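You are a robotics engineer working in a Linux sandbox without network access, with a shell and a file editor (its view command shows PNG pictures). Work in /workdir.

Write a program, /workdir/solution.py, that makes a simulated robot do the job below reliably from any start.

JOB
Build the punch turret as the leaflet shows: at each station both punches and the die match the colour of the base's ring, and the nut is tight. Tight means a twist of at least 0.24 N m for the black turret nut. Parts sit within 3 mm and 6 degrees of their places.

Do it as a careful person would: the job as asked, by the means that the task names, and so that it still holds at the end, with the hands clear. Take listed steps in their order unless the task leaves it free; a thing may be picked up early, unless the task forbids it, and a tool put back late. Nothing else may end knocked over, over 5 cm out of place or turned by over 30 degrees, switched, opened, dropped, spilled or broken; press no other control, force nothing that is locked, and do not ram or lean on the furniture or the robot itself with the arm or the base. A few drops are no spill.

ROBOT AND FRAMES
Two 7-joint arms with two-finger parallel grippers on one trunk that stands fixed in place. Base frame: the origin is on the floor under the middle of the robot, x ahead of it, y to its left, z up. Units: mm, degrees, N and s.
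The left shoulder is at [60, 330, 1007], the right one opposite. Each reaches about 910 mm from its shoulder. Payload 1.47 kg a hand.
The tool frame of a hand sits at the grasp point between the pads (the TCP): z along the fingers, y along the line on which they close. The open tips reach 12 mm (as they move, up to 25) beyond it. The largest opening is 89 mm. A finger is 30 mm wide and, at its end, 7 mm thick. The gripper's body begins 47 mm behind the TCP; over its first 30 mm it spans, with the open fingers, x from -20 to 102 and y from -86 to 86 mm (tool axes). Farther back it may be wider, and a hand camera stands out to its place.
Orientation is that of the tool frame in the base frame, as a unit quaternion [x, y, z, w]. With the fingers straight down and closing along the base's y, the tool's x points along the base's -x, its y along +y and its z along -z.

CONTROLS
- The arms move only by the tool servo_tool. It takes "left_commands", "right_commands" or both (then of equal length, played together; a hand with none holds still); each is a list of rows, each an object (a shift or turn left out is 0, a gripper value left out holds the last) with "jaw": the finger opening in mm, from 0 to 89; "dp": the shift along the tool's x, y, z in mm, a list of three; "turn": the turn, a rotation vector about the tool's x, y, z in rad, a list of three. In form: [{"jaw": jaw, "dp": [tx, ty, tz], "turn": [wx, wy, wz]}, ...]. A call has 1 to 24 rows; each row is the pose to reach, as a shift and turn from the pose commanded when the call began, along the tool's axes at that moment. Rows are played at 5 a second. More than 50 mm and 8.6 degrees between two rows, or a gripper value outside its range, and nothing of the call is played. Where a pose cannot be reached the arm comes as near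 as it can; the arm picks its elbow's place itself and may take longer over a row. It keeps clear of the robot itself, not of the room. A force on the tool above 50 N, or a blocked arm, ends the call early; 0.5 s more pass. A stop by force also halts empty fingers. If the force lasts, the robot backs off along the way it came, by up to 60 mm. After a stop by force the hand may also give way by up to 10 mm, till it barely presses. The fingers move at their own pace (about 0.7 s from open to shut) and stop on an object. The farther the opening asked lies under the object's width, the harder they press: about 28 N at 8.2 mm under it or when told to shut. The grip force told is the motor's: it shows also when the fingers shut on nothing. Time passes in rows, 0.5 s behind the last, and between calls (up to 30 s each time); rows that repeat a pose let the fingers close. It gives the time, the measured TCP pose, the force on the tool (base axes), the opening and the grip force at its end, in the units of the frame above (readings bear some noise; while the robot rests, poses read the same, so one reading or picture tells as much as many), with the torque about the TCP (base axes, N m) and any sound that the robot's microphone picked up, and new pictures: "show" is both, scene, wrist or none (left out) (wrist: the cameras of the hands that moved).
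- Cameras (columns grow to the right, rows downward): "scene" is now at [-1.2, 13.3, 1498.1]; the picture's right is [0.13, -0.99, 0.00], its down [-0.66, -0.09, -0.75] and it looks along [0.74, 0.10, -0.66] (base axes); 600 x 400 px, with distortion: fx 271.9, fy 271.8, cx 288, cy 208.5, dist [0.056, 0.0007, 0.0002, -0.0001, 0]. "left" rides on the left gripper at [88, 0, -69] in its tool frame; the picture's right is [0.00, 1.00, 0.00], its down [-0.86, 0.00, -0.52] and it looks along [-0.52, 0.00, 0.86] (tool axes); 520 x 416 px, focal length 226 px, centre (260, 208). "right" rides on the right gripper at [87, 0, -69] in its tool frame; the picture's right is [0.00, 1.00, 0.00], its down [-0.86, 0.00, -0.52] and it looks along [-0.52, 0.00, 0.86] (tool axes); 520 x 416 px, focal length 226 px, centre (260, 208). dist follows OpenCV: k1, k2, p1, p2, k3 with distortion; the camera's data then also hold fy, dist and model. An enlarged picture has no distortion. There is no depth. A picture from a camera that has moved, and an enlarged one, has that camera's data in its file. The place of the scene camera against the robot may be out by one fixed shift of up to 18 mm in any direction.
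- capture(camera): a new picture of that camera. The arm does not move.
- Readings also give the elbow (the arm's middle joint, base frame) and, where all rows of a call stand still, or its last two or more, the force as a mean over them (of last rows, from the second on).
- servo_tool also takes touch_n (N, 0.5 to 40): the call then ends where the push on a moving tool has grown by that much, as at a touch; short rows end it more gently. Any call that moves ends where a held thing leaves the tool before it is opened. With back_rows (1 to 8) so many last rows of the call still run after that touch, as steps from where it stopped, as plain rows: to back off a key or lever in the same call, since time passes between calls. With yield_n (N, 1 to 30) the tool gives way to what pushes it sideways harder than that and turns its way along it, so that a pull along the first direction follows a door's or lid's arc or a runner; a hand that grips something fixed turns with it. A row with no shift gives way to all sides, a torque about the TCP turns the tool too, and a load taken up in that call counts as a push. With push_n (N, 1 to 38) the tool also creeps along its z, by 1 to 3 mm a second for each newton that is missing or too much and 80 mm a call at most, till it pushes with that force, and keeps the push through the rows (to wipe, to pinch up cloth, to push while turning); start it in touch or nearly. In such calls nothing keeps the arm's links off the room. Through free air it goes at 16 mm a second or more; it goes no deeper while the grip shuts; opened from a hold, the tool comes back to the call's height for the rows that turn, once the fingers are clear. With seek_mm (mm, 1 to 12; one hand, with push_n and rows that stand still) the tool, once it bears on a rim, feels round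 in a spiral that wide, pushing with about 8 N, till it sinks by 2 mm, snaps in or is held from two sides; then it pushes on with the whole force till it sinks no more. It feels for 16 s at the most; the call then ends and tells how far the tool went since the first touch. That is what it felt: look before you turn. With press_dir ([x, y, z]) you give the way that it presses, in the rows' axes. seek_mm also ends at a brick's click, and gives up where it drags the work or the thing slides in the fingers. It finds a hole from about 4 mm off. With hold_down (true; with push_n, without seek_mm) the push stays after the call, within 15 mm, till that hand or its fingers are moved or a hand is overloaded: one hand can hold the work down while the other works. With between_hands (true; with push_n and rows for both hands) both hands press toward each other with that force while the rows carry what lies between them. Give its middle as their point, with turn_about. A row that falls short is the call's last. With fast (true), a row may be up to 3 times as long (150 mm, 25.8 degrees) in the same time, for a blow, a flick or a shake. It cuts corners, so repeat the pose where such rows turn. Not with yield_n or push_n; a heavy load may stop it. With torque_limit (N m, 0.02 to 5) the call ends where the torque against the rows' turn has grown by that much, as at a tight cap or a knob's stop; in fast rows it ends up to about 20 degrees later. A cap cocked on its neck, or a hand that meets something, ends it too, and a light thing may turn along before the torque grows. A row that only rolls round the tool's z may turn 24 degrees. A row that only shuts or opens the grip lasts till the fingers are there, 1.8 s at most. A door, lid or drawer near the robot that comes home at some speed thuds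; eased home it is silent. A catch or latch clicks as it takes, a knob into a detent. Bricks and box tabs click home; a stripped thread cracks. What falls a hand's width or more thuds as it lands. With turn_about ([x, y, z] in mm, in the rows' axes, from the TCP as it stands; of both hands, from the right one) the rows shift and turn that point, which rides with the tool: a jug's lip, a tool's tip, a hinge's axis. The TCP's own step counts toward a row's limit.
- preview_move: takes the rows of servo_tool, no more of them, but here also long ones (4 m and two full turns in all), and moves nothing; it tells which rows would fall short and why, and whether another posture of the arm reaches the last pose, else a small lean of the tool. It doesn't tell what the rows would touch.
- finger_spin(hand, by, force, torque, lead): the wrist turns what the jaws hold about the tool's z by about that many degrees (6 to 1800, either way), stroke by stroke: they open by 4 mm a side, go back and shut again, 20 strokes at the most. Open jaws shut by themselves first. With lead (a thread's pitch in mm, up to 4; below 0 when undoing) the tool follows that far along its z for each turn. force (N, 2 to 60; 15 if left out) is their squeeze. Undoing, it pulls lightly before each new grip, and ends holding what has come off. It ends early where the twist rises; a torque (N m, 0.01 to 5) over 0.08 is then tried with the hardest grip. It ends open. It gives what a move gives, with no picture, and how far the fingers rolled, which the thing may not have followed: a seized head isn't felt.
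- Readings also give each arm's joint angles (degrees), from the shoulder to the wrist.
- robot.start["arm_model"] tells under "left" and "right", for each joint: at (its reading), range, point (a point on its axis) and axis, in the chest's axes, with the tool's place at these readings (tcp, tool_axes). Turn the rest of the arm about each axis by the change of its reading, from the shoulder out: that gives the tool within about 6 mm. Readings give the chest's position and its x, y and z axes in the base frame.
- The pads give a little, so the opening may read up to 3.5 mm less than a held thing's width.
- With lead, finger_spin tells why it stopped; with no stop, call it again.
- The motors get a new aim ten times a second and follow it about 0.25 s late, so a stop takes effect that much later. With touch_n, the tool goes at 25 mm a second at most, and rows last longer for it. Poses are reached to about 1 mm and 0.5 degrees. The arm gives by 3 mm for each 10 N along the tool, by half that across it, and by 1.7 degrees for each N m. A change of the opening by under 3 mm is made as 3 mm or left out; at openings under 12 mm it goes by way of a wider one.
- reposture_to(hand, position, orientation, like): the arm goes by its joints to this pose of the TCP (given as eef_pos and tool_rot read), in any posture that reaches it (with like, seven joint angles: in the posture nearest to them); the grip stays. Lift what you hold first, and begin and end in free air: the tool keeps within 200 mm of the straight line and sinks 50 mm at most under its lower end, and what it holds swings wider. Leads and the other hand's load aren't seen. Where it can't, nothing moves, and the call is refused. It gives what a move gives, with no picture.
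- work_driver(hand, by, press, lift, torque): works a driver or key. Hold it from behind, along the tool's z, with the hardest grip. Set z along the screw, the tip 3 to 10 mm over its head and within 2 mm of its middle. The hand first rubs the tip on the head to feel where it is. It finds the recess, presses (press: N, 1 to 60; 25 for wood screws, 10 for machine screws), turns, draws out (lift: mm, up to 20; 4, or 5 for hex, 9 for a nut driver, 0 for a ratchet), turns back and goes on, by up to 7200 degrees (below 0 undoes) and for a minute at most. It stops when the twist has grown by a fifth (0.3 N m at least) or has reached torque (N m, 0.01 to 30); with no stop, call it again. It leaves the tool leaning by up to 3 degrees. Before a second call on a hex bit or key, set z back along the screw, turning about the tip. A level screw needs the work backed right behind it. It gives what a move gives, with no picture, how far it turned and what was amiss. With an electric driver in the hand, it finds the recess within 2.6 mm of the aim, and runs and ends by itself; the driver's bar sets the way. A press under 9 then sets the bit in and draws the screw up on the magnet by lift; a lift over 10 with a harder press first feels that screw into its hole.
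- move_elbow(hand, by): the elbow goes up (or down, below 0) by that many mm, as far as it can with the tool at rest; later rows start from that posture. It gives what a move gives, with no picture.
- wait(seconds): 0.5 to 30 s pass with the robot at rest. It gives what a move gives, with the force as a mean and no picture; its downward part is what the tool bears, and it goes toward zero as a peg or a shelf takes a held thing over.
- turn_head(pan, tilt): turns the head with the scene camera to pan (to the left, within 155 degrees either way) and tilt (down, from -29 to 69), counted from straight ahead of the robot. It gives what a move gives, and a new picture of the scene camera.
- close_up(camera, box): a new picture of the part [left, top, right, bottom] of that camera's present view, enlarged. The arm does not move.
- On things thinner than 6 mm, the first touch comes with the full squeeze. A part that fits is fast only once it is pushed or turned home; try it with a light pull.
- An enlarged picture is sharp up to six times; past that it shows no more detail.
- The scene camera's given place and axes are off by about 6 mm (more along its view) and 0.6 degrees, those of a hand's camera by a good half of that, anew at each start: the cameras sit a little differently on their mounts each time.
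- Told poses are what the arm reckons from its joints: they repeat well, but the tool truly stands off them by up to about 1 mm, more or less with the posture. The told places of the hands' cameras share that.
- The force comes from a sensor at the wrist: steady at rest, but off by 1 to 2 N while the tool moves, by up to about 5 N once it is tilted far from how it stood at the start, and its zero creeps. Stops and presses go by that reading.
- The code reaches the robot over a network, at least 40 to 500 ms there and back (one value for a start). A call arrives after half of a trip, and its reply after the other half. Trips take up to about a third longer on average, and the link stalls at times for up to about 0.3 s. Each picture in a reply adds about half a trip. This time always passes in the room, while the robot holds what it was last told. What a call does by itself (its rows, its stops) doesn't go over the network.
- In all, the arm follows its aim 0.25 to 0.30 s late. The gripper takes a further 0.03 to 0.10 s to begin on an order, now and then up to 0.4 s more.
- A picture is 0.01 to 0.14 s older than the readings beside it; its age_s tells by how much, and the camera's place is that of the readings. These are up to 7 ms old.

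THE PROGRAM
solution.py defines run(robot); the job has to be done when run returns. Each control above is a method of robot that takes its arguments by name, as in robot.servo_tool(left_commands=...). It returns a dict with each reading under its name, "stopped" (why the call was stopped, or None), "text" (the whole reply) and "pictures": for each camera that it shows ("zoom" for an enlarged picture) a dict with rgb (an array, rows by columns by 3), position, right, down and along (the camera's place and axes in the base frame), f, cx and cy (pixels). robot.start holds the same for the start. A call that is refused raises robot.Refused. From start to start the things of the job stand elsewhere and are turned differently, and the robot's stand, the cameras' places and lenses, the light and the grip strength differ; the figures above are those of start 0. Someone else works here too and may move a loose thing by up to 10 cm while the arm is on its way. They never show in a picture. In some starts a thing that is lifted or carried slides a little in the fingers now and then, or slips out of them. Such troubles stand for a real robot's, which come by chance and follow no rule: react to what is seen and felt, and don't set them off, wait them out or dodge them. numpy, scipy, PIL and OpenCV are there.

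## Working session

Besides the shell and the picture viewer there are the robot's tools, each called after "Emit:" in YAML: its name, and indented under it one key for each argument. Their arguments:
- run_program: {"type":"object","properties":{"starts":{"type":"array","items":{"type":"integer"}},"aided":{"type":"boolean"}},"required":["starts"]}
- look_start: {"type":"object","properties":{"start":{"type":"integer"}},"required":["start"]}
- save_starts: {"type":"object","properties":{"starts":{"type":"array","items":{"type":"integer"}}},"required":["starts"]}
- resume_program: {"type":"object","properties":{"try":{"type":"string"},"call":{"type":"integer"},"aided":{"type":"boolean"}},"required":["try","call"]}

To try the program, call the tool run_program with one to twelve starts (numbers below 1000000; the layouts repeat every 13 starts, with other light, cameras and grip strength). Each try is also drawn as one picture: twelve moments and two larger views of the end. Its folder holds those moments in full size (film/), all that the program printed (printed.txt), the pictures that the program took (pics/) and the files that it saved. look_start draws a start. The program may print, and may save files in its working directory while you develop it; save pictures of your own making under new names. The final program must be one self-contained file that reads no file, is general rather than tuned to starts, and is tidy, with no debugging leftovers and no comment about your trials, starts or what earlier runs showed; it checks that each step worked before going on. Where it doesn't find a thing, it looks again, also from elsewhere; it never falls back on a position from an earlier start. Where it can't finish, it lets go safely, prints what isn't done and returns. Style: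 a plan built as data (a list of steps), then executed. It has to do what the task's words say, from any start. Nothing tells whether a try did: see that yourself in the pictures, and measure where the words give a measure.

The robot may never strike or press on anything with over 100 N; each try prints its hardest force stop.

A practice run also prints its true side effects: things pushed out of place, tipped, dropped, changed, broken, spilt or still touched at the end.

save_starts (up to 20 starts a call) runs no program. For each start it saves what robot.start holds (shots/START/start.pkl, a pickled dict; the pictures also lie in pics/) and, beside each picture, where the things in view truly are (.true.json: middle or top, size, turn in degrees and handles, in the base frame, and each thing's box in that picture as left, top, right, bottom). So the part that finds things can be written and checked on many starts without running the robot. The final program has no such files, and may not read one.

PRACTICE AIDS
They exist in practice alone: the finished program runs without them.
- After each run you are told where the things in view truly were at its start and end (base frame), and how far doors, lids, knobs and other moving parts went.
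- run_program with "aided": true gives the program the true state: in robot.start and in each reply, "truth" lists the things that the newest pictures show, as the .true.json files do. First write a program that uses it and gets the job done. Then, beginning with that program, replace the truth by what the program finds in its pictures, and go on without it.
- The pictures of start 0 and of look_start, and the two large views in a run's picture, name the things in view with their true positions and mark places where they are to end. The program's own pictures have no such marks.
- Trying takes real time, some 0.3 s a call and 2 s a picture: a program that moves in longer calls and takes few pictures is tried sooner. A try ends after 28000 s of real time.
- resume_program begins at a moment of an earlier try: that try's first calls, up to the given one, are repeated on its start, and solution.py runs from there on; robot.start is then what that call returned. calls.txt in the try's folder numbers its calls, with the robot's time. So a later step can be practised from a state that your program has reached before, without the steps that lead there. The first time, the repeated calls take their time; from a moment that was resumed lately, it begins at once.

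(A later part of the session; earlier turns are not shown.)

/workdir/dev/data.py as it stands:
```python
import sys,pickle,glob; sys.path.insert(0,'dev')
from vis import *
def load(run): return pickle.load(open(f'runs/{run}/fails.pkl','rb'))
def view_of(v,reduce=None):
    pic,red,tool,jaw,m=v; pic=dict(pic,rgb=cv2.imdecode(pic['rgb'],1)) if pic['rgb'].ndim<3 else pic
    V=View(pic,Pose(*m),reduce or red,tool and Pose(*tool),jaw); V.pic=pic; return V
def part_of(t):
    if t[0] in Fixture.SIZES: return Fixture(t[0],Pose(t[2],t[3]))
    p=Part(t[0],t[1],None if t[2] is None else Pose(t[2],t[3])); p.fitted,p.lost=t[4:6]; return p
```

Emit:
run_program:
  starts: [8,9,10,11]
  aided: true

```text
start 8: the program ran to its end; ended at 1205 s after 721 calls; force stops 0; side effects: none; picture: runs/028_start8/film.png
truly, at the start (base frame, mm): turret base middle [626.0, 99.0, 998.0], turned -81.0 degrees; silver die table middle [549.0, 293.0, 924.0], turned -90.0 degrees; blue punch guide middle [719.0, 293.0, 918.0], turned -90.0 degrees; brass turret spacer middle [854.0, 252.0, 921.0], turned -90.0 degrees; green lower punch middle [628.0, -78.0, 943.0], turned -109.0 degrees; green die middle [557.0, -53.0, 909.0], turned -109.0 degrees; green upper punch middle [708.0, -106.0, 945.0], turned -109.0 degrees; red lower punch middle [587.0, -195.0, 943.0], turned -109.0 degrees; red die middle [516.0, -170.0, 909.0], turned -109.0 degrees; red upper punch middle [667.0, -223.0, 945.0], turned -109.0 degrees; green lower punch middle [607.0, -136.0, 943.0], turned -109.0 degrees; green die middle [536.0, -112.0, 909.0], turned -109.0 degrees; green upper punch middle [688.0, -164.0, 945.0], turned -109.0 degrees; red lower punch middle [567.0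, -253.0, 943.0], turned -109.0 degrees; red die middle [496.0, -229.0, 909.0], turned -109.0 degrees; red upper punch middle [647.0, -281.0, 945.0], turned -109.0 degrees
truly, at the end (base frame, mm): turret base middle [575.0, 97.0, 998.0], turned -94.0 degrees; silver die table middle [575.0, 97.0, 993.0], turned -93.0 degrees; blue punch guide middle [575.0, 98.0, 1078.0], turned -94.0 degrees; brass turret spacer middle [576.0, 97.0, 1039.0], turned -91.0 degrees; green lower punch middle [544.0, 132.0, 949.0], turned -118.0 degrees; green die middle [544.0, 132.0, 992.0], turned -174.0 degrees; green upper punch middle [545.0, 132.0, 1045.0], turned -156.0 degrees; red lower punch middle [611.0, 128.0, 949.0], turned -176.0 degrees; red die middle [611.0, 128.0, 992.0], turned -179.0 degrees; red upper punch middle [540.0, 66.0, 1045.0], turned -80.0 degrees; green lower punch middle [606.0, 62.0, 949.0], turned 18.0 degrees; green die middle [606.0, 62.0, 992.0], turned -91.0 degrees; green upper punch middle [606.0, 61.0, 1045.0], turned -78.0 degrees; red lower punch middle [540.0, 66.0, 949.0], turned -78.0 degrees; red die middle [540.0, 66.0, 992.0], turned -115.0 degrees; red upper punch middle [611.0, 128.0, 1045.0], turned -127.0 degrees
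Setback the green die slipped out of the left hand
Setback the spacer is not where it was
built

start 9: the program ran to its end; ended at 1541 s after 1019 calls; force stops 0; side effects: tt upper3 is still touched; picture: runs/028_start9/film.png
truly, at the start (base frame, mm): turret base middle [652.0, 86.0, 998.0], turned -96.0 degrees; silver die table middle [506.0, 307.0, 924.0], turned -87.0 degrees; blue punch guide middle [676.0, 316.0, 918.0], turned -87.0 degrees; brass turret spacer middle [813.0, 283.0, 921.0], turned -87.0 degrees; green lower punch middle [574.0, -101.0, 943.0], turned -92.0 degrees; green die middle [499.0, -98.0, 909.0], turned -92.0 degrees; green upper punch middle [659.0, -105.0, 945.0], turned -92.0 degrees; red lower punch middle [569.0, -225.0, 943.0], turned -92.0 degrees; red die middle [494.0, -222.0, 909.0], turned -92.0 degrees; red upper punch middle [654.0, -229.0, 945.0], turned -92.0 degrees; green lower punch middle [572.0, -163.0, 943.0], turned -92.0 degrees; green die middle [497.0, -160.0, 909.0], turned -92.0 degrees; green upper punch middle [656.0, -167.0, 945.0], turned -92.0 degrees; red lower punch middle [567.0, -287.0, 943.0], turned -92.0 degrees; red die middle [492.0, -284.0, 909.0], turned -92.0 degrees; red upper punch middle [652.0, -290.0, 945.0], turned -92.0 degrees
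truly, at the end (base frame, mm): turret base middle [579.0, 94.0, 998.0], turned -95.0 degrees; silver die table middle [579.0, 95.0, 993.0], turned -94.0 degrees; blue punch guide middle [579.0, 95.0, 1078.0], turned -94.0 degrees; brass turret spacer middle [580.0, 94.0, 1039.0], turned -85.0 degrees; green lower punch middle [548.0, 130.0, 949.0], turned -102.0 degrees; green die middle [548.0, 130.0, 992.0], turned -95.0 degrees; red lower punch middle [615.0, 125.0, 949.0], turned -161.0 degrees; red die middle [614.0, 125.0, 992.0], turned -145.0 degrees; red upper punch middle [654.0, -229.0, 945.0], turned -92.0 degrees; green lower punch middle [610.0, 59.0, 949.0], turned 3.0 degrees; green die middle [609.0, 59.0, 992.0], turned -94.0 degrees; green upper punch middle [657.0, -167.0, 945.0], turned -92.0 degrees; red lower punch middle [543.0, 64.0, 949.0], turned -123.0 degrees; red die middle [543.0, 64.0, 992.0], turned -105.0 degrees; red upper punch middle [406.0, -475.0, 1134.0], turned -161.0 degrees; black turret nut middle [579.0, 94.0, 1104.0], turned 65.0 degrees
Setback the red lower punch slipped out of the right hand
Setback the turret is not where it was
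Setback the guide is nowhere to be seen
Setback the guide is nowhere to be seen
Setback the guide is nowhere to be seen
Setback the guide is nowhere to be seen
NOT DONE fit the upper punch at the far left
Setback there is no room to set the red upper punch down

start 10: the program ran to its end; ended at 1103 s after 667 calls; force stops 0; side effects: none; picture: runs/028_start10/film.png
truly, at the start (base frame, mm): turret base middle [616.0, 100.0, 998.0], turned -87.0 degrees; silver die table middle [544.0, 371.0, 924.0], turned -100.0 degrees; blue punch guide middle [711.0, 340.0, 918.0], turned -100.0 degrees; brass turret spacer middle [836.0, 277.0, 921.0], turned -100.0 degrees; green lower punch middle [576.0, -54.0, 943.0], turned -82.0 degrees; green die middle [502.0, -65.0, 909.0], turned -82.0 degrees; green upper punch middle [660.0, -42.0, 945.0], turned -82.0 degrees; red lower punch middle [594.0, -177.0, 943.0], turned -82.0 degrees; red die middle [520.0, -188.0, 909.0], turned -82.0 degrees; red upper punch middle [678.0, -164.0, 945.0], turned -82.0 degrees; green lower punch middle [585.0, -115.0, 943.0], turned -82.0 degrees; green die middle [511.0, -126.0, 909.0], turned -82.0 degrees; green upper punch middle [669.0, -103.0, 945.0], turned -82.0 degrees; red lower punch middle [603.0, -238.0, 943.0], turned -82.0 degrees; red die middle [529.0, -249.0, 909.0], turned -82.0 degrees; red upper punch middle [687.0, -226.0, 945.0], turned -82.0 degrees
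truly, at the end (base frame, mm): turret base middle [578.0, 101.0, 998.0], turned -93.0 degrees; silver die table middle [578.0, 100.0, 993.0], turned -93.0 degrees; blue punch guide middle [578.0, 100.0, 1078.0], turned -93.0 degrees; brass turret spacer middle [578.0, 100.0, 1039.0], turned -104.0 degrees; green lower punch middle [547.0, 136.0, 949.0], turned -75.0 degrees; green die middle [547.0, 136.0, 992.0], turned -79.0 degrees; green upper punch middle [547.0, 136.0, 1045.0], turned -150.0 degrees; red lower punch middle [613.0, 132.0, 949.0], turned -150.0 degrees; red die middle [613.0, 132.0, 992.0], turned -153.0 degrees; red upper punch middle [543.0, 69.0, 1045.0], turned -113.0 degrees; green lower punch middle [610.0, 66.0, 949.0], turned -95.0 degrees; green die middle [610.0, 66.0, 992.0], turned -93.0 degrees; green upper punch middle [610.0, 66.0, 1045.0], turned -73.0 degrees; red lower punch middle [543.0, 69.0, 949.0], turned -89.0 degrees; red die middle [543.0, 69.0, 992.0], turned -102.0 degrees; red upper punch middle [614.0, 132.0, 1045.0], turned -100.0 degrees
built

start 11: the program ran to its end; ended at 1272 s after 711 calls; force stops 4, the hardest at 50 N; side effects: tt upper3 is still touched; picture: runs/028_start11/film.png
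truly, at the start (base frame, mm): turret base middle [593.0, 94.0, 998.0], turned -119.0 degrees; silver die table middle [512.0, 340.0, 924.0], turned -87.0 degrees; blue punch guide middle [682.0, 349.0, 918.0], turned -87.0 degrees; brass turret spacer middle [819.0, 317.0, 921.0], turned -87.0 degrees; green lower punch middle [594.0, -71.0, 943.0], turned -90.0 degrees; green die middle [519.0, -70.0, 909.0], turned -90.0 degrees; green upper punch middle [679.0, -71.0, 945.0], turned -90.0 degrees; red lower punch middle [593.0, -195.0, 943.0], turned -90.0 degrees; red die middle [518.0, -194.0, 909.0], turned -90.0 degrees; red upper punch middle [678.0, -195.0, 945.0], turned -90.0 degrees; green lower punch middle [593.0, -133.0, 943.0], turned -90.0 degrees; green die middle [518.0, -132.0, 909.0], turned -90.0 degrees; green upper punch middle [678.0, -133.0, 945.0], turned -90.0 degrees; red lower punch middle [593.0, -257.0, 943.0], turned -90.0 degrees; red die middle [518.0, -256.0, 909.0], turned -90.0 degrees; red upper punch middle [678.0, -257.0, 945.0], turned -90.0 degrees
truly, at the end (base frame, mm): turret base middle [576.0, 102.0, 998.0], turned -94.0 degrees; silver die table middle [576.0, 102.0, 993.0], turned -94.0 degrees; blue punch guide middle [576.0, 101.0, 1078.0], turned -94.0 degrees; brass turret spacer middle [576.0, 102.0, 1039.0], turned -91.0 degrees; green lower punch middle [546.0, 138.0, 949.0], turned -85.0 degrees; green die middle [545.0, 137.0, 992.0], turned -96.0 degrees; green upper punch middle [679.0, -71.0, 945.0], turned -90.0 degrees; red lower punch middle [612.0, 132.0, 949.0], turned -159.0 degrees; red die middle [612.0, 132.0, 992.0], turned -157.0 degrees; red upper punch middle [678.0, -195.0, 945.0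], turned -90.0 degrees; green lower punch middle [607.0, 66.0, 949.0], turned 10.0 degrees; green die middle [607.0, 67.0, 992.0], turned -94.0 degrees; green upper punch middle [678.0, -133.0, 945.0], turned -90.0 degrees; red lower punch middle [540.0, 71.0, 949.0], turned -100.0 degrees; red die middle [540.0, 71.0, 992.0], turned -107.0 degrees; red upper punch middle [403.0, -475.0, 1136.0], turned -142.0 degrees
Setback the red die slipped out of the right hand
Setback the red die is not where it was
Setback the turret is not where it was
Setback the left arm was stopped: stopped (left hand): the force on the tool passed its limit at 50 N (the readings are from after the stop); the commanded pose is now the measured one
Setback the left arm was stopped: stopped (left hand): the force on the tool passed its limit at 50 N (the readings are from after the stop); the commanded pose is now the measured one
Setback the left arm was stopped: stopped (left hand): the force on the tool passed its limit at 50 N (the readings are from after the stop); the commanded pose is now the measured one
Setback the left arm was stopped: stopped (left hand): the force on the tool passed its limit at 50 N (the readings are from after the stop); the commanded pose is now the measured one
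NOT DONE fit the upper punch at the far left
Setback there is no room to set the red upper punch down
```

```bash
cd /workdir; for s in 9 11; do echo "#### $s"; sed -n '/^== 17/,$p' runs/028_start$s/log.txt | cut -c1-230 | head -70; done
```

```text
#### 9
== 17 tighten the nut #544 t679 real1076
  [144] #548 guide 0.69/91  d [-0.   0.7  0. ] lean0.1 yaw-3.1 err[ 0.9  1.5 -0.6] tilt0 dyaw0.9
   #552 finger_spin [ 578.8   94.6 1124.5] F [0.0, 0.1, 0.0] w 54.4  fingers rolled: 900.0 | strokes: 7
   #556 finger_spin [ 579.3   94.6 1124.3] F [0.2, 0.6, 0.1] w 54.4  fingers rolled: 900.0 | strokes: 7
   #563 finger_spin [ 578.9   94.8 1126. ] F [0.3, 0.7, -0.4] w 54.1 the twist at the wrist rose to the torque asked for fingers rolled: 404.0 | strokes: 5 | stopped: the twist at the wrist rose to the torque asked for
  [145] #564 nut 0.58/11  d [-0.7 -0.4 -0.3] lean0.1  
== 18 fit the upper punch at the far left #565 t860 real1501
  [146] #570 red upper punch 0.91/105  d [-1.4 -2.2 -1. ] lean0.3  err[-1.9  0.  -0.4] tilt0
  [147] #573 red upper punch 0.99/102  d [-0.  -0.4  0.3] lean0.2  err[-1.9 -0.4 -0.2] tilt0
  grip right w24.8 h60 c13.0 [  -6   11   -5  109   60   58 -104]
  [148] #577 red upper punch 0.99/89  d [-1.6  1.1 -0.2] lean0.2  err[-2.5 -0.2 -0.9] tilt1
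  [149] #587 red upper punch 0.99/88  d [-0.  -0.4  0. ] lean0.4  err[-2.1  0.2 -1.3] tilt1
  [150] #587 guide 0.29/-22 NO d [-2.5 -0.9  0. ] lean0.1 yaw-3.5 err[-1.6  0.6 -0.5] tilt0 dyaw0.5
SETBACK #587 t891 the turret is not where it was
  [151] #591 red upper punch 0.99/89  d [-0.2 -0.3  0.2] lean0.4  err[-1.6  0.8 -0.4] tilt1
  [152] hunt #601 guide [] [([579, 95, 1078], 0)]
  [153] hunt #611 guide [(0.61, 53, [583, 96, 1077], 0), (0.56, 26, [582, 96, 1077], 0)] [([579, 95, 1078], 0)]
  [154] hunt #614 guide [] [([579, 95, 1078], 0)]
  [155] hunt #617 guide [] [([579, 95, 1078], 0)]
  confirm False
  [156] hunt #621 guide [(0.67, 52, [581, 95, 1076], 0), (0.67, 52, [581, 95, 1077], 0)] [([579, 95, 1078], 0)]
  [157] hunt #625 guide [] [([579, 95, 1078], 0)]
  [158] hunt #628 guide [] [([579, 95, 1078], 0)]
  confirm False
  [159] hunt #631 guide [] [([579, 95, 1078], 0)]
  [160] hunt #634 guide [(0.49, 19, [580, 97, 1079], 0), (0.49, 19, [580, 97, 1079], 0)] [([579, 95, 1078], 0)]
  [161] hunt #637 guide [] [([579, 95, 1078], 0)]
  [162] hunt #641 guide [] [([579, 95, 1078], 0)]
  [163] hunt #645 guide [] [([579, 95, 1078], 0)]
  [164] hunt #649 guide [] [([579, 95, 1078], 0)]
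  [165] hunt #652 guide [] [([579, 95, 1078], 0)]
  [166] hunt #655 guide [] [([579, 95, 1078], 0)]
  [167] hunt #659 guide [] [([579, 95, 1078], 0)]
  [168] hunt #662 guide [] [([579, 95, 1078], 0)]
  [169] hunt #666 guide [] [([579, 95, 1078], 0)]
  [170] hunt #669 guide [] [([579, 95, 1078], 0)]
  [171] hunt #673 guide [] [([579, 95, 1078], 0)]
  [172] hunt #676 guide [] [([579, 95, 1078], 0)]
  [173] hunt #679 guide [] [([579, 95, 1078], 0)]
  [174] hunt #682 guide [] [([579, 95, 1078], 0)]
  [175] hunt #687 guide [] [([579, 95, 1078], 0)]
  [176] hunt #691 guide [] [([579, 95, 1078], 0)]
  [177] hunt #695 guide [] [([579, 95, 1078], 0)]
  [178] hunt #699 guide [] [([579, 95, 1078], 0)]
SETBACK #699 t1056 the guide is nowhere to be seen
  [179] hunt #707 guide [] [([579, 95, 1078], 0)]
  [180] hunt #717 guide [(0.62, 57, [583, 96, 1077], 0)] [([579, 95, 1078], 0)]
  [181] hunt #720 guide [] [([579, 95, 1078], 0)]
  [182] hunt #723 guide [] [([579, 95, 1078], 0)]
  confirm False
  [183] hunt #727 guide [(0.66, 49, [581, 95, 1077], 0), (0.59, 29, [581, 95, 1076], 0)] [([579, 95, 1078], 0)]
  [184] hunt #731 guide [] [([579, 95, 1078], 0)]
  [185] hunt #734 guide [] [([579, 95, 1078], 0)]
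  confirm False
  [186] hunt #737 guide [] [([579, 95, 1078], 0)]
  [187] hunt #740 guide [(0.5, 19, [580, 97, 1079], 0), (0.5, 19, [580, 97, 1079], 0)] [([579, 95, 1078], 0)]
  [188] hunt #743 guide [] [([579, 95, 1078], 0)]
  [189] hunt #747 guide [] [([579, 95, 1078], 0)]
  [190] hunt #750 guide [] [([579, 95, 1078], 0)]
  [191] hunt #754 guide [] [([579, 95, 1078], 0)]
  [192] hunt #757 guide [] [([579, 95, 1078], 0)]
  [193] hunt #760 guide [] [([579, 95, 1078], 0)]
  [194] hunt #764 guide [] [([579, 95, 1078], 0)]
  [195] hunt #767 guide [] [([579, 95, 1078], 0)]
  [196] hunt #771 guide [] [([579, 95, 1078], 0)]
  [197] hunt #774 guide [] [([579, 95, 1078], 0)]
  [198] hunt #778 guide [] [([579, 95, 1078], 0)]
  [199] hunt #781 guide [] [([579, 95, 1078], 0)]
  [200] hunt #784 guide [] [([579, 95, 1078], 0)]
  [201] hunt #787 guide [] [([579, 95, 1078], 0)]
#### 11
== 17 tighten the nut #559 t876 real1351
  [147] #563 guide 0.73/102  d [-0.3 -0.2 -1. ] lean0.1 yaw-3.7 err[ 0.8 -0.1 -0.7] tilt0 dyaw0.3
   #571 finger_spin [ 576.7  101.2 1123.7] F [0.2, 0.1, -0.5] w 54.0  fingers rolled: 900.0 | strokes: 7
   #578 finger_spin [ 575.7  101.1 1124.3] F [0.2, 0.5, -0.2] w 54.4  fingers rolled: 900.0 | strokes: 7
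   #580 finger_spin [ 575.7  101.6 1126.5] F [-0.3, 0.2, -0.4] w 54.0 the twist at the wrist rose to the torque asked for fingers rolled: 380.0 | strokes: 5 | stopped: the twist at the wrist rose to the torque asked for
  [148] #581 nut 0.62/17  d [-0.4  0.5 -0.3] lean0.1  
== 18 fit the upper punch at the far left #582 t1065 real1812
  [149] #587 red upper punch 0.91/104  d [-4.5  1.7 -0.7] lean0.1  err[-0.6 -0.1 -0.1] tilt0
  [150] #590 red upper punch 0.99/102  d [ 0.3 -0.1  0.3] lean0.1  err[-0.3 -0.2  0.2] tilt0
  grip right w24.8 h40 c13.0 [ 59  16 -64 115  79  44 -95]
  [151] #594 red upper punch 0.99/90  d [ 0.3 -0.3  0.1] lean0.1  err[-0.2  0.  -0.9] tilt0
  [152] #601 red upper punch 0.97/85  d [-0.2 -0.1 -0.3] lean0.3  err[ 0.4 -0.8 -0.8] tilt0
  [153] #601 guide 0.21/-40 NO d [-0.6 -0.2 -0. ] lean0.1 yaw-3.7 err[ 0.1 -0.3 -0.7] tilt0 dyaw0.3
SETBACK #601 t1096 the turret is not where it was
  [154] #605 red upper punch 0.99/90  d [-0.4 -0.1  0.1] lean0.3  err[-0.8 -0.5 -1. ] tilt0
  [155] hunt #615 guide [] [([576, 101, 1078], 0)]
  [156] hunt #625 guide [(0.63, 60, [579, 102, 1077], 0), (0.58, 38, [579, 102, 1077], 0)] [([576, 101, 1078], 0)]
  [157] hunt #628 guide [] [([576, 101, 1078], 0)]
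  [158] hunt #631 guide [] [([576, 101, 1078], 0)]
  confirm False
   #633 reposture_to [ 647.   168.5 1095.9] F [1.5, 2.1, 2.0] w 58.8 stopped (left hand): the force on the tool passed its limit at 50 N (t 
SETBACK #633 t1147 the left arm was stopped: stopped (left hand): the force on the tool passed its limit at 50 N (the readings are from after the stop); the commanded pose is now the measured one
  [159] hunt #640 guide [] [([576, 101, 1078], 0)]
  [160] hunt #650 guide [(0.63, 61, [579, 102, 1077], 0), (0.59, 42, [579, 102, 1077], 0)] [([576, 101, 1078], 0)]
  [161] hunt #653 guide [] [([576, 101, 1078], 0)]
  [162] hunt #656 guide [] [([576, 101, 1078], 0)]
  confirm False
   #658 reposture_to [ 646.5  167.1 1094.6] F [1.1, 1.7, 4.2] w 71.2 stopped (left hand): the force on the tool passed its limit at 50 N (t 
SETBACK #658 t1188 the left arm was stopped: stopped (left hand): the force on the tool passed its limit at 50 N (the readings are from after the stop); the commanded pose is now the measured one
  [163] hunt #665 guide [] [([576, 101, 1078], 0)]
  [164] hunt #675 guide [(0.63, 57, [579, 102, 1077], 0), (0.59, 42, [579, 102, 1077], 0)] [([576, 101, 1078], 0)]
  [165] hunt #678 guide [] [([576, 101, 1078], 0)]
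  [166] hunt #681 guide [] [([576, 101, 1078], 0)]
  confirm False
   #683 reposture_to [ 647.2  167.8 1091.7] F [0.8, 1.2, 3.9] w 80.0 stopped (left hand): the force on the tool passed its limit at 50 N (t 
SETBACK #683 t1228 the left arm was stopped: stopped (left hand): the force on the tool passed its limit at 50 N (the readings are from after the stop); the commanded pose is now the measured one
  [167] hunt #690 guide [] [([576, 101, 1078], 0)]
  [168] hunt #700 guide [(0.63, 59, [579, 102, 1077], 0), (0.61, 50, [579, 102, 1077], 0)] [([576, 101, 1078], 0)]
  [169] hunt #703 guide [] [([576, 101, 1078], 0)]
  [170] hunt #706 guide [] [([576, 101, 1078], 0)]
  confirm False
   #708 reposture_to [ 649.4  167.7 1087.1] F [1.8, 2.6, 1.0] w 88.4 stopped (left hand): the force on the tool passed its limit at 50 N (t 
SETBACK #708 t1267 the left arm was stopped: stopped (left hand): the force on the tool passed its limit at 50 N (the readings are from after the stop); the commanded pose is now the measured one
SETBACK #710 t1271 there is no room to set the red upper punch down
```

```bash
cd /workdir; for s in 8 10; do echo "#### $s"; sed -n '/^== 17/,/^== 20/p' runs/028_start$s/log.txt | cut -c1-200; tail -1 runs/028_start$s/log.txt;  grep '^== 22' runs/028_start$s/log.txt; done
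```

```text
#### 8
== 17 tighten the nut #572 t832 real1248
  [149] #576 guide 0.66/80  d [-0.  -0.3  0. ] lean0.0 yaw-4.0 err[-0.2  0.4  0.2] tilt0 dyaw-0.0
   #579 finger_spin [ 575.3   98.5 1124.5] F [0.1, 0.5, -1.1] w 54.3  fingers rolled: 900.0 | strokes: 7
   #583 finger_spin [ 575.6   98.1 1124.4] F [-0.1, 0.5, -1.0] w 54.3  fingers rolled: 900.0 | strokes: 7
   #585 finger_spin [ 575.5   98.2 1127.9] F [-0.1, 0.6, -0.9] w 54.1 the twist at the wrist rose to the torque asked for fingers rolled: 380.0 | strokes: 5 | stopped: the twist at the wrist rose to t
  [150] #586 nut 0.58/11  d [-0.4 -0.1 -0.5] lean0.1  
== 18 fit the upper punch at the far left #587 t1010 real1690
  [151] #592 red upper punch 0.89/125  d [ 1.6  0.5 -0.2] lean0.2  err[0.2 0.9 0.5] tilt0
  [152] #595 red upper punch 0.91/101  d [ 0.2 -0.4 -0.3] lean0.1  err[0.4 0.5 0.2] tilt0
  grip left w24.4 h-30 c12.4 [ 46  47   1  66 -62  16  68]
  [153] #599 red upper punch 0.84/86  d [ 0.1  0.7 -0.4] lean0.6  err[ 0.   0.9 -0.5] tilt0
  [154] #608 red upper punch 0.79/72  d [-0.6 -0.4  0.8] lean0.3  err[-0.6  1.2 -0.5] tilt0
  [155] #608 guide 0.70/62  d [-0.2  0.1  0.2] lean0.1 yaw-3.9 err[-0.4  0.5  0.3] tilt0 dyaw0.1
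  [156] #611 red upper punch 0.85/90  d [ 0.5  0.2 -0.3] lean0.3  err[-0.1  1.2  0. ] tilt0
  [157] #611 guide 0.79/64  d [0.5 0.2 0.1] lean0.1 yaw-4.8 err[0.2 0.7 0.4] tilt0 dyaw-0.8
  [158] #616 red upper punch 0.90/74  d [-0.2 -0.2 -0.6] lean0.2  err[-0.   1.1 -0.7] tilt0
  seated True over 21.4 drop 21.2 h-50
  [159] #621 guide 0.66/55  d [-0.2  0.1 -0.4] lean0.1 yaw-4.8 err[-0.   0.7 -0. ] tilt0 dyaw-0.8
  [160] #621 red upper punch 0.99/100  d [-0.2  0.3  0.3] lean0.1  err[-0.2  1.4  0.8] tilt0
== 19 fit the upper punch at the far right #621 t1060 real1787
  [161] #626 green upper punch 0.89/125  d [ 2.5 -1.2 -0.5] lean0.1  err[ 0.3 -0.4  0.3] tilt0
  [162] #629 green upper punch 0.90/103  d [-0.1  0.3 -0.7] lean0.1  err[ 0.1 -0.1 -0.4] tilt0
  grip right w24.7 h70 c9.6 [  -9   21    9  100   68   58 -110]
  [163] #633 green upper punch 0.84/90  d [ 0.4 -0.3  0.1] lean0.4  err[ 0.9 -0.3 -1.1] tilt0
  [164] #638 green upper punch 0.79/79  d [-0.7 -0.1  0.4] lean0.2  err[-0.1 -0.4 -0.2] tilt0
  [165] #638 guide 0.74/137  d [ 0.9 -1.7  0.3] lean0.1 yaw-4.4 err[ 0.8 -0.9  0.3] tilt0 dyaw-0.4
  [166] #641 green upper punch 0.80/80  d [ 0.1 -0.2  0.4] lean0.3  err[ 0.5  0.2 -0.4] tilt0
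  [167] #641 guide 0.74/103  d [ 0.1  0.4 -0.1] lean0.1 yaw-4.5 err[ 0.9 -0.6  0.1] tilt0 dyaw-0.5
  [168] #646 green upper punch 0.94/82  d [-0.1 -0.2 -0.4] lean0.4  err[ 0.6  0.1 -0.7] tilt0
  seated True over 0.6 drop 0.6 h100
  [169] #651 guide 0.78/164  d [ 0.2 -0.4  0. ] lean0.1 yaw-4.4 err[ 1.1 -0.9  0.2] tilt0 dyaw-0.4
  [170] #651 green upper punch 0.91/85  d [-0.3  0.4 -0.2] lean0.5  err[0.8 0.5 0.6] tilt0
== 20 fit the upper punch at the near left #651 t1102 real1869
== 22 withdraw the hands #717 t1202 real2067
== 22 withdraw the hands #717 t1202 real2067
#### 10
== 17 tighten the nut #502 t706 real1076
  [138] #506 guide 0.76/129  d [-0.4  0.  -0.2] lean0.1 yaw-2.6 err[ 0.9  1.  -0.4] tilt0 dyaw0.4
   #510 finger_spin [ 578.   101.2 1124. ] F [-0.9, 0.6, -0.3] w 50.5  fingers rolled: 900.0 | strokes: 7
   #513 finger_spin [ 578.   100.7 1125.8] F [-0.3, 1.1, 0.0] w 50.8  fingers rolled: 900.0 | strokes: 7
   #515 finger_spin [ 578.5  100.8 1126.8] F [-0.6, 0.6, 0.5] w 50.8 the twist at the wrist rose to the torque asked for fingers rolled: 380.0 | strokes: 5 | stopped: the twist at the wrist rose to th
  [139] #517 nut 0.64/19  d [-0.8  0.9 -0.2] lean0.2  
== 18 fit the upper punch at the far left #518 t887 real1509
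  [140] #523 red upper punch 0.89/124  d [ 1.4  1.5 -0.4] lean0.1  err[1.8 0.6 0.2] tilt0
  [141] #526 red upper punch 0.92/86  d [ 0.3  0.2 -0.5] lean0.1  err[ 2.   0.8 -0.3] tilt0
  grip left w24.9 h-20 c12.9 [ 42  46   2  67 -68  23  77]
  [142] #531 red upper punch 0.90/85  d [ 2.9 -0.4 -0.8] lean1.6  err[ 3.5  0.6 -1.6] tilt1
  [143] #540 red upper punch 0.88/80  d [-0.   0.1  0.6] lean0.3  err[ 3.3 -0.7 -1. ] tilt2
  [144] #540 guide 0.69/63  d [ 0.6 -0.   0.1] lean0.1 yaw-3.2 err[ 1.5  1.  -0.3] tilt0 dyaw-0.2
  [145] #543 red upper punch 0.93/88  d [ 1.6 -2.8 -0.2] lean2.1  err[ 3.7 -2.  -1.2] tilt2
  [146] #543 guide 0.83/82  d [0.4 0.2 0.1] lean0.1 yaw-3.9 err[ 1.8  1.1 -0.2] tilt0 dyaw-0.9
  [147] #549 red upper punch 0.94/89  d [-1.1 -2.1 -0.2] lean1.3  err[ 3.6 -2.8 -1.4] tilt3
  [148] #549 guide 0.80/86  d [-0.2 -0.1  0.1] lean0.2 yaw-3.9 err[ 1.6  1.1 -0.2] tilt0 dyaw-0.9
  [149] #556 red upper punch 0.94/90  d [ 0.3 -0.3 -0.2] lean0.2  err[ 3.3 -3.1 -1.7] tilt4
  [150] #556 guide 0.79/84  d [ 0.1  0.1 -0. ] lean0.2 yaw-4.0 err[ 1.7  1.2 -0.2] tilt0 dyaw-1.0
  [151] #560 red upper punch 0.98/90  d [-0.3  0.9  1.1] lean0.3  err[ 1.3 -0.3 -0.5] tilt1
  seated True over 22.2 drop 20.8 h-43
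  [152] #565 guide 0.81/107  d [-0.2 -0.4 -0.1] lean0.2 yaw-3.9 err[ 1.5  0.8 -0.3] tilt0 dyaw-0.9
  [153] #565 red upper punch 0.99/101  d [-0.2  1.   0.5] lean0.1  err[1.  0.5 0.8] tilt0
== 19 fit the upper punch at the far right #565 t952 real1634
  [154] #570 green upper punch 0.89/124  d [-1.3  2.4 -0.4] lean0.1  err[-0.6  1.9  0.2] tilt0
  [155] #573 green upper punch 0.89/100  d [-0.   0.3 -0.6] lean0.2  err[-0.7  2.  -0.4] tilt0
  grip right w24.9 h90 c9.5 [ -11   32   17   86   55   71 -110]
  [156] #577 green upper punch 0.83/90  d [ 0.4  0.1 -0. ] lean0.5  err[-0.6  2.  -0.8] tilt0
  [157] #582 green upper punch 0.76/72  d [-0.  -0.1  0.4] lean0.2  err[-0.8  2.  -0.6] tilt0
  [158] #582 guide 0.72/119  d [-2.1  1.4  0.5] lean0.2 yaw-3.0 err[-0.6  2.2  0.2] tilt0 dyaw-0.0
  [159] #585 green upper punch 0.79/80  d [-0.2 -0.3  0. ] lean0.1  err[-1.5  0.9 -0.1] tilt0
  [160] #585 guide 0.79/129  d [-0.4  0.  -0.5] lean0.2 yaw-3.3 err[-1.   2.2 -0.3] tilt0 dyaw-0.3
  [161] #590 green upper punch 0.93/80  d [-0.2 -0.5 -0.3] lean0.4  err[-1.7  2.  -1.1] tilt1
  seated True over 1.6 drop 1.0 h97
  [162] #595 guide 0.75/146  d [ 0.2 -0.6  0.6] lean0.2 yaw-3.1 err[-0.8  1.6  0.3] tilt0 dyaw-0.1
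  [163] #595 green upper punch 0.95/92  d [-0.   0.6 -0. ] lean0.1  err[-1.2  1.   0.9] tilt0
== 20 fit the upper punch at the near left #595 t994 real1727
== 22 withdraw the hands #665 t1099 real1949
== 22 withdraw the hands #665 t1099 real1949
```

```bash
cd /workdir; python3 dev/ims.py runs/028_start9 144 150 152 153 154 155 156 157 160; cp dev/a.png dev/b.png; python3 dev/ims.py runs/028_start11 147 153 155 156 157 158; cat dev/ims.py dev/b7.py
```

```text
import sys,pickle,cv2,numpy as np
I=pickle.load(open(f'runs/{sys.argv[1]}/ims.pkl','rb')); ims=[cv2.imdecode(I[int(i)],1) for i in sys.argv[2:]]; cols=min(4,len(ims))
while len(ims)%cols: ims.append(np.zeros_like(ims[0]))
cv2.imwrite('dev/a.png',np.vstack([np.hstack(ims[i:i+cols]) for i in range(0,len(ims),cols)]))
"""overlay of logged matches, replayed: run no... ; 'r' = start from the logged result"""
from b2 import *
B=Bench(); ims=[]; _al=G['align']; last=[]
def al(*a): f=_al(*a); last.append((f,a[0])); return f
G['align']=al
for a in sys.argv[1:]:
    if '_' in a: L=load(a); continue
    e=[e for e in L if e['no']==int(a.strip('r')) and e['tag']=='match'][0]
    own=[part_of(p) for p in e['extra'][4 if 'r' in a else 0]]; v=view_of(e['views'][0]); v.rgb=v.pic['rgb']; B.parts=[part_of(p) for i,p in enumerate(e['parts']) if i not in e['idx']]; B.fixtures=[part_of(p) for p in e['fixtures']]
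    reach,slack=e['extra'][1][:2]; last.clear(); B.match(own,v,reach,slack); f,cp=last[0]
    ims.append(draw(v,cp,B.things(),f'{a} {f.share:.2f} {f.evidence:.0f}'))
sheet(ims,4,1)Traceback (most recent call last):
  File "/workdir/dev/ims.py", line 2, in <module>
    I=pickle.load(open(f'runs/{sys.argv[1]}/ims.pkl','rb')); ims=[cv2.imdecode(I[int(i)],1) for i in sys.argv[2:]]; cols=min(4,len(ims))
                  ~~~~^^^^^^^^^^^^^^^^^^^^^^^^^^^^^^^^^^^^
FileNotFoundError: [Errno 2] No such file or directory: 'runs/runs/028_start9/ims.pkl'
Traceback (most recent call last):
  File "/workdir/dev/ims.py", line 2, in <module>
    I=pickle.load(open(f'runs/{sys.argv[1]}/ims.pkl','rb')); ims=[cv2.imdecode(I[int(i)],1) for i in sys.argv[2:]]; cols=min(4,len(ims))
                  ~~~~^^^^^^^^^^^^^^^^^^^^^^^^^^^^^^^^^^^^
FileNotFoundError: [Errno 2] No such file or directory: 'runs/runs/028_start11/ims.pkl'
```

View /workdir/dev/b.png

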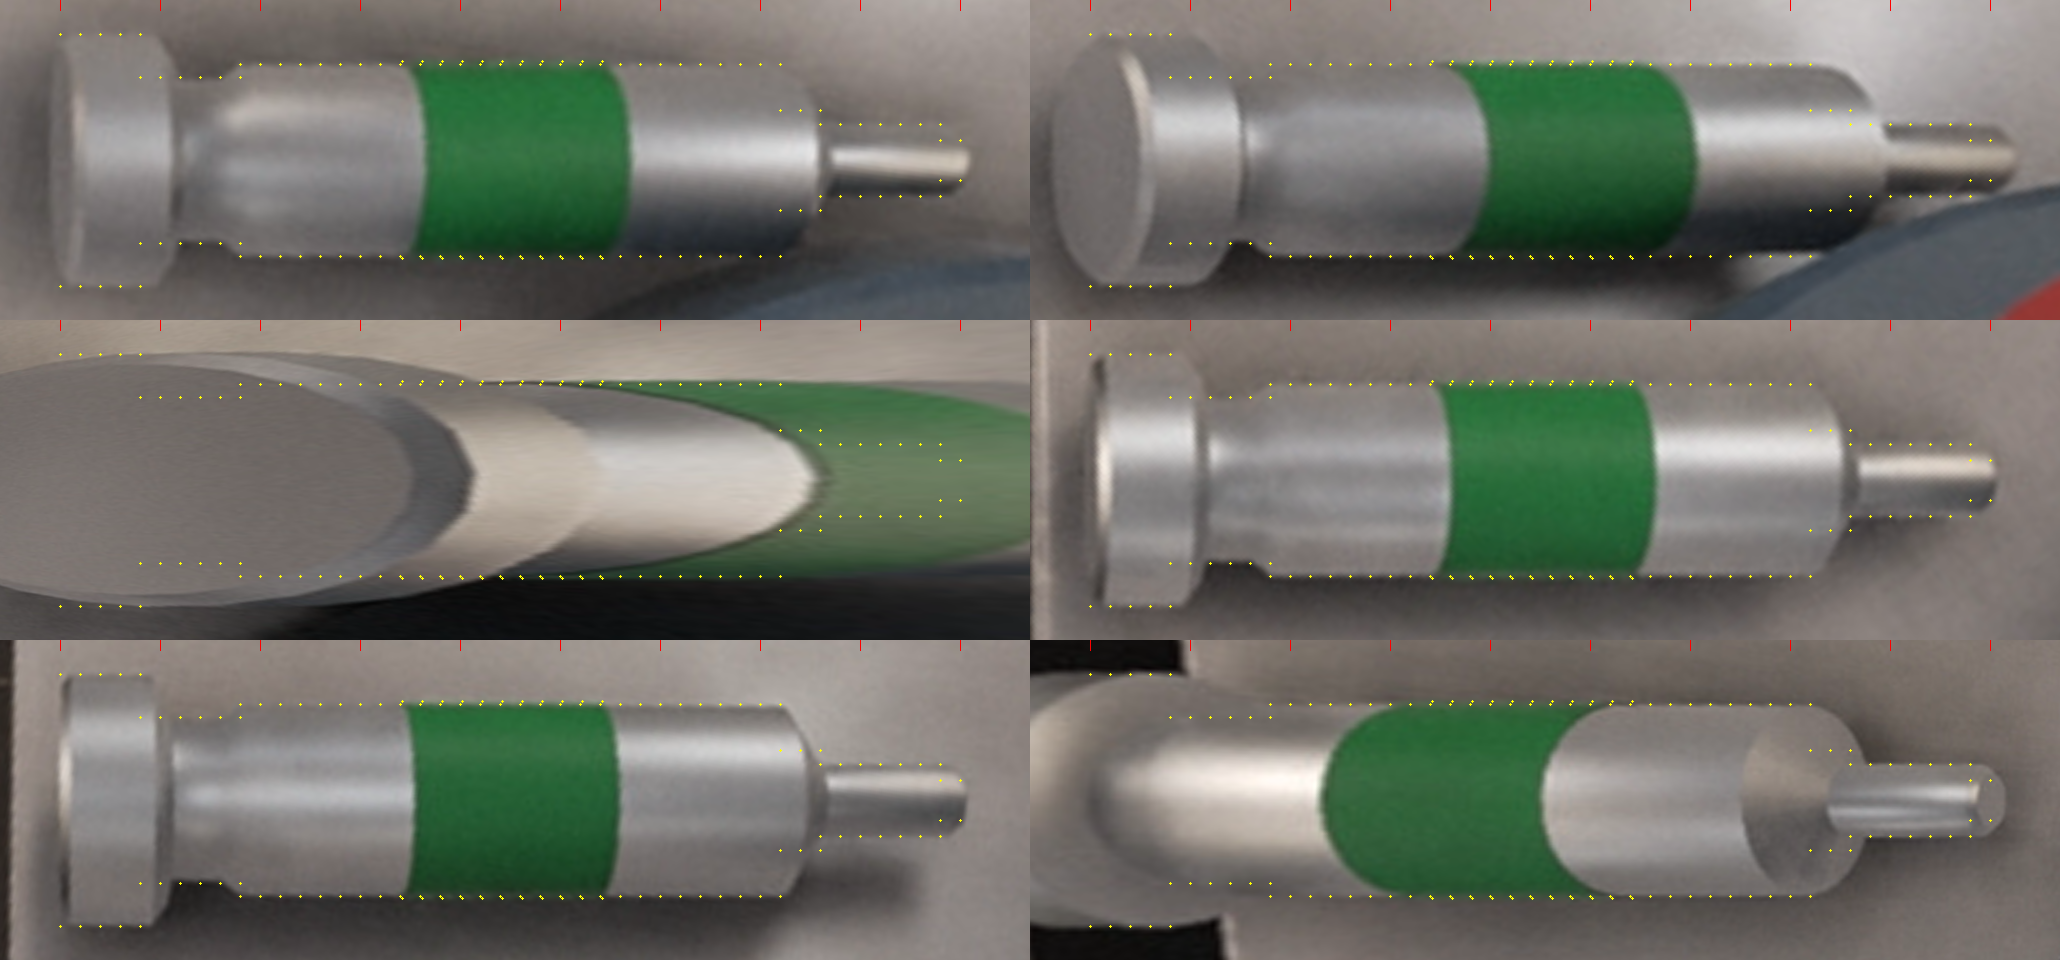

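```bash
cd /workdir; python3 dev/ims.py 028_start9 144 150 152 153 154 155 156 157; cp dev/a.png dev/b.png; python3 dev/ims.py 028_start11 147 153 156 157; python3 -c "
import cv2,numpy as np
cv2.imwrite('dev/a.png',np.vstack([cv2.imread('dev/b.png'),cv2.imread('dev/a.png')]))"
```

```text
(no output)
```

View /workdir/dev/a.png

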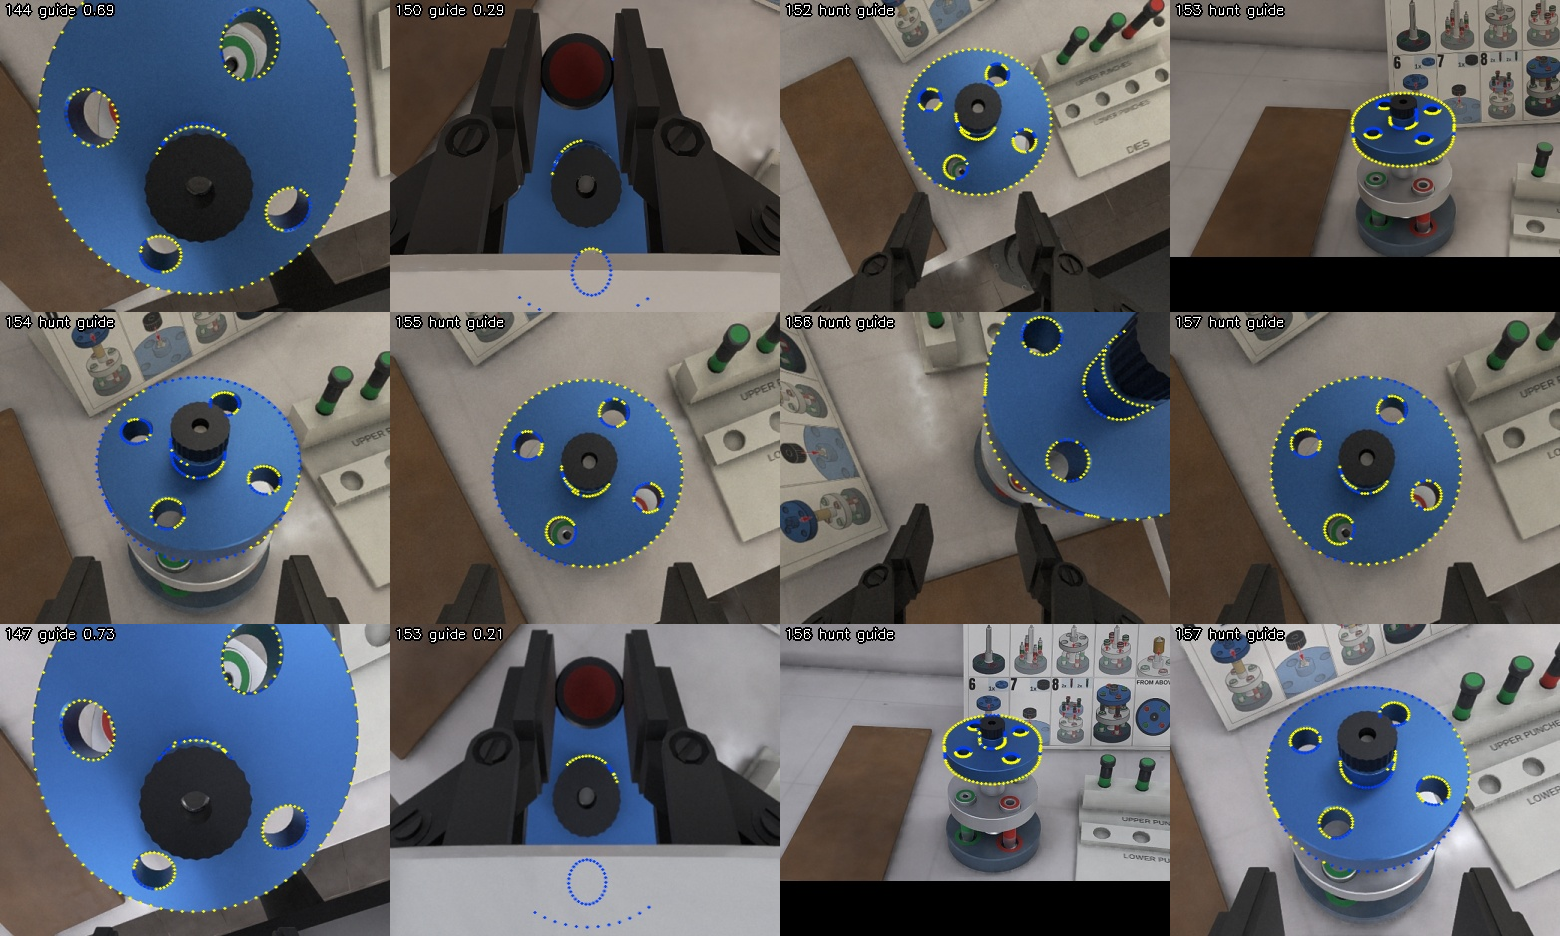

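```bash
cd /workdir; python3 dev/ims.py 028_start10 141 142 143 145 147 149 151 157; sed -n 1,60p dev/b2.py
```

```text
"""shape fit: python3 dev/b2.py kind"""
from data import *
import glob,os
RUNS=[os.path.basename(os.path.dirname(f)) for f in sorted(glob.glob('runs/*/fails.pkl')) if os.path.basename(os.path.dirname(f))>='026']
def items(kind,runs=RUNS,upright=True):
    out=[]
    for r in runs:
        for e in load(r):
            if e['tag']!='match' or e['own'][0][0]!=kind or not e['truth'] or e['views'][0][2] is None: continue
            own=part_of(e['own'][0]); T=[t for t in conv(e['truth']) if (t.kind,t.colour)==(own.kind,own.colour)]
            if not T: continue
            t=min(T,key=lambda t:length(t.middle-own.middle))
            if length(t.middle-own.middle)>30 or upright and t.t['tilt']>0: continue
            t.pose.p[2]=(sum(t.t['foot_top_z'])/2+t.t['centre'][2])/2-t.height/2
            if kind in PLATES: t.pose=Pose(t.pose.p).spun(own.pose.yaw)
            v=view_of(e['views'][0]); oth=[part_of(p) for i,p in enumerate(e['parts']) if i not in e['idx'] and p[2] is not None and not p[5]]+[part_of(p) for p in e['fixtures']]
            s,d=v.best_shift([t],oth,3.5); t.pose=t.pose.shifted(d); z=t.pose.p[2]
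            align([t],[v],oth,(2,2,.01,.01,.01,1),2); v.maps={}
            out.append((r,e['no'],v,t,oth))
    return out
def fit(I,shp,D,fixed=(),rounds=(1,.8,.6,.6,.6)):
    names=[k for k in D if k not in fixed]
    for win in rounds:
        A=np.eye(len(names))*2.; g=np.zeros(len(names)); sh=[]
        for r,no,v,q,oth in I:
            q.shape=shp(D,q.colour); f0=align([q],[v],oth,(1,1,.01,.01,.01,.3),1); sh.append(f0.share)
            P,pl,w,f=v.measure([q],oth,win)
            if len(P)<20: continue
            eye=v.camera.p; E0=q.edges(eye)[:,:3]; sel=np.array([np.argmin(((E0-p)**2).sum(1)) for p in P]); miss=(pl*(P-eye)).sum(1); J=[]
            for nm in names:
                D[nm]+=1e-5; q.shape=shp(D,q.colour); E1=q.edges(eye)[:,:3]; D[nm]-=1e-5
                J.append((pl*(E1-E0)[sel]).sum(1)/1e-5 if len(E1)==len(E0) else np.zeros(len(P)))
            q.shape=shp(D,q.colour); J=np.array(J).T; J[:,abs(J).max(0)>20]=0
            t=f*w/(1+(miss/max(.25,win/2))**2)**2/.3**2/4; W=pl*t[:,None]; K=np.linalg.inv(pl.T@W+np.diag([1,1,1/.4**2]))
            A+=J.T@(J*t[:,None])-J.T@W@K@W.T@J; g-=J.T@(t*miss)-J.T@W@K@W.T@miss
        x=np.linalg.solve(A,g)
        for n,d in zip(names,x): D[n]+=d
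    sd=np.sqrt(np.diag(np.linalg.inv(A))); print(' '.join(f'{k}={D[k]:.2f}({s:.2f})' for k,s in zip(names,sd)),'share',np.mean(sh).round(3),np.min(sh).round(2))
def free(I,slack=STANDING,show=True):
    R=[]
    for r,no,v,q,oth in I:
        c=q.at(q.pose); c.shape=q.shape; f=align([c],[v],oth,slack,2.5); R.append((c.pose.p[2]-q.pose.p[2],c.pose.lean,f.share,length((c.pose.p-q.pose.p)[:2])))
    R=np.array(R)
    if show: print(' '.join(f'{no}:{a:.1f}/{b:.1f}/{s:.2f}' for (r,no,*_),(a,b,s,_) in zip(I,R)))
    print('dz mean %.2f sd %.2f max %.2f | lean mean %.2f max %.2f | xy mean %.2f max %.2f| share %.2f min %.2f'%(R[:,0].mean(),R[:,0].std(),abs(R[:,0]).max(),R[:,1].mean(),R[:,1].max(),R[:,3].mean(),R[:,3].max(),R[:,2].mean(),R[:,2].min()))
def show(I,nos,H=700):
    ims=[]
    for r,no,v,q,oth in I:
        if (r,no) in nos or no in nos and r==nos[0]:
            rgb=v.pic['rgb']; s=rgb.shape[1]/v.size[0]; P=(v.project(q.pose(q.hull()))+.5)*s
            lo=np.int32(np.maximum(P.min(0)-15,0)); hi=np.int32(P.max(0)+15)
            im=rgb[lo[1]:hi[1],lo[0]:hi[0],::-1]; k=H/im.shape[0]; im=np.ascontiguousarray(cv2.resize(im,None,fx=k,fy=k,interpolation=cv2.INTER_CUBIC)[:H])
            P,pl,w,f=v.measure([q],oth,.9); miss=(pl*(P-v.camera.p)).sum(1); g=max(.3,.5*v.pixel_size(q.middle))
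            for u,ok in zip(((v.project(P)+.5)*s-lo)*k-.5,(f>.5)&(abs(miss)<1.5*g)): cv2.circle(im,(int(u[0]*8),int(u[1]*8)),18,(0,255,255) if ok else (255,60,0),-1,cv2.LINE_AA,3)
            cv2.putText(im,str(no),(4,20),0,.6,(0,0,255),2); ims.append(im)
    cv2.imwrite('dev/a.png',np.hstack(ims))
```

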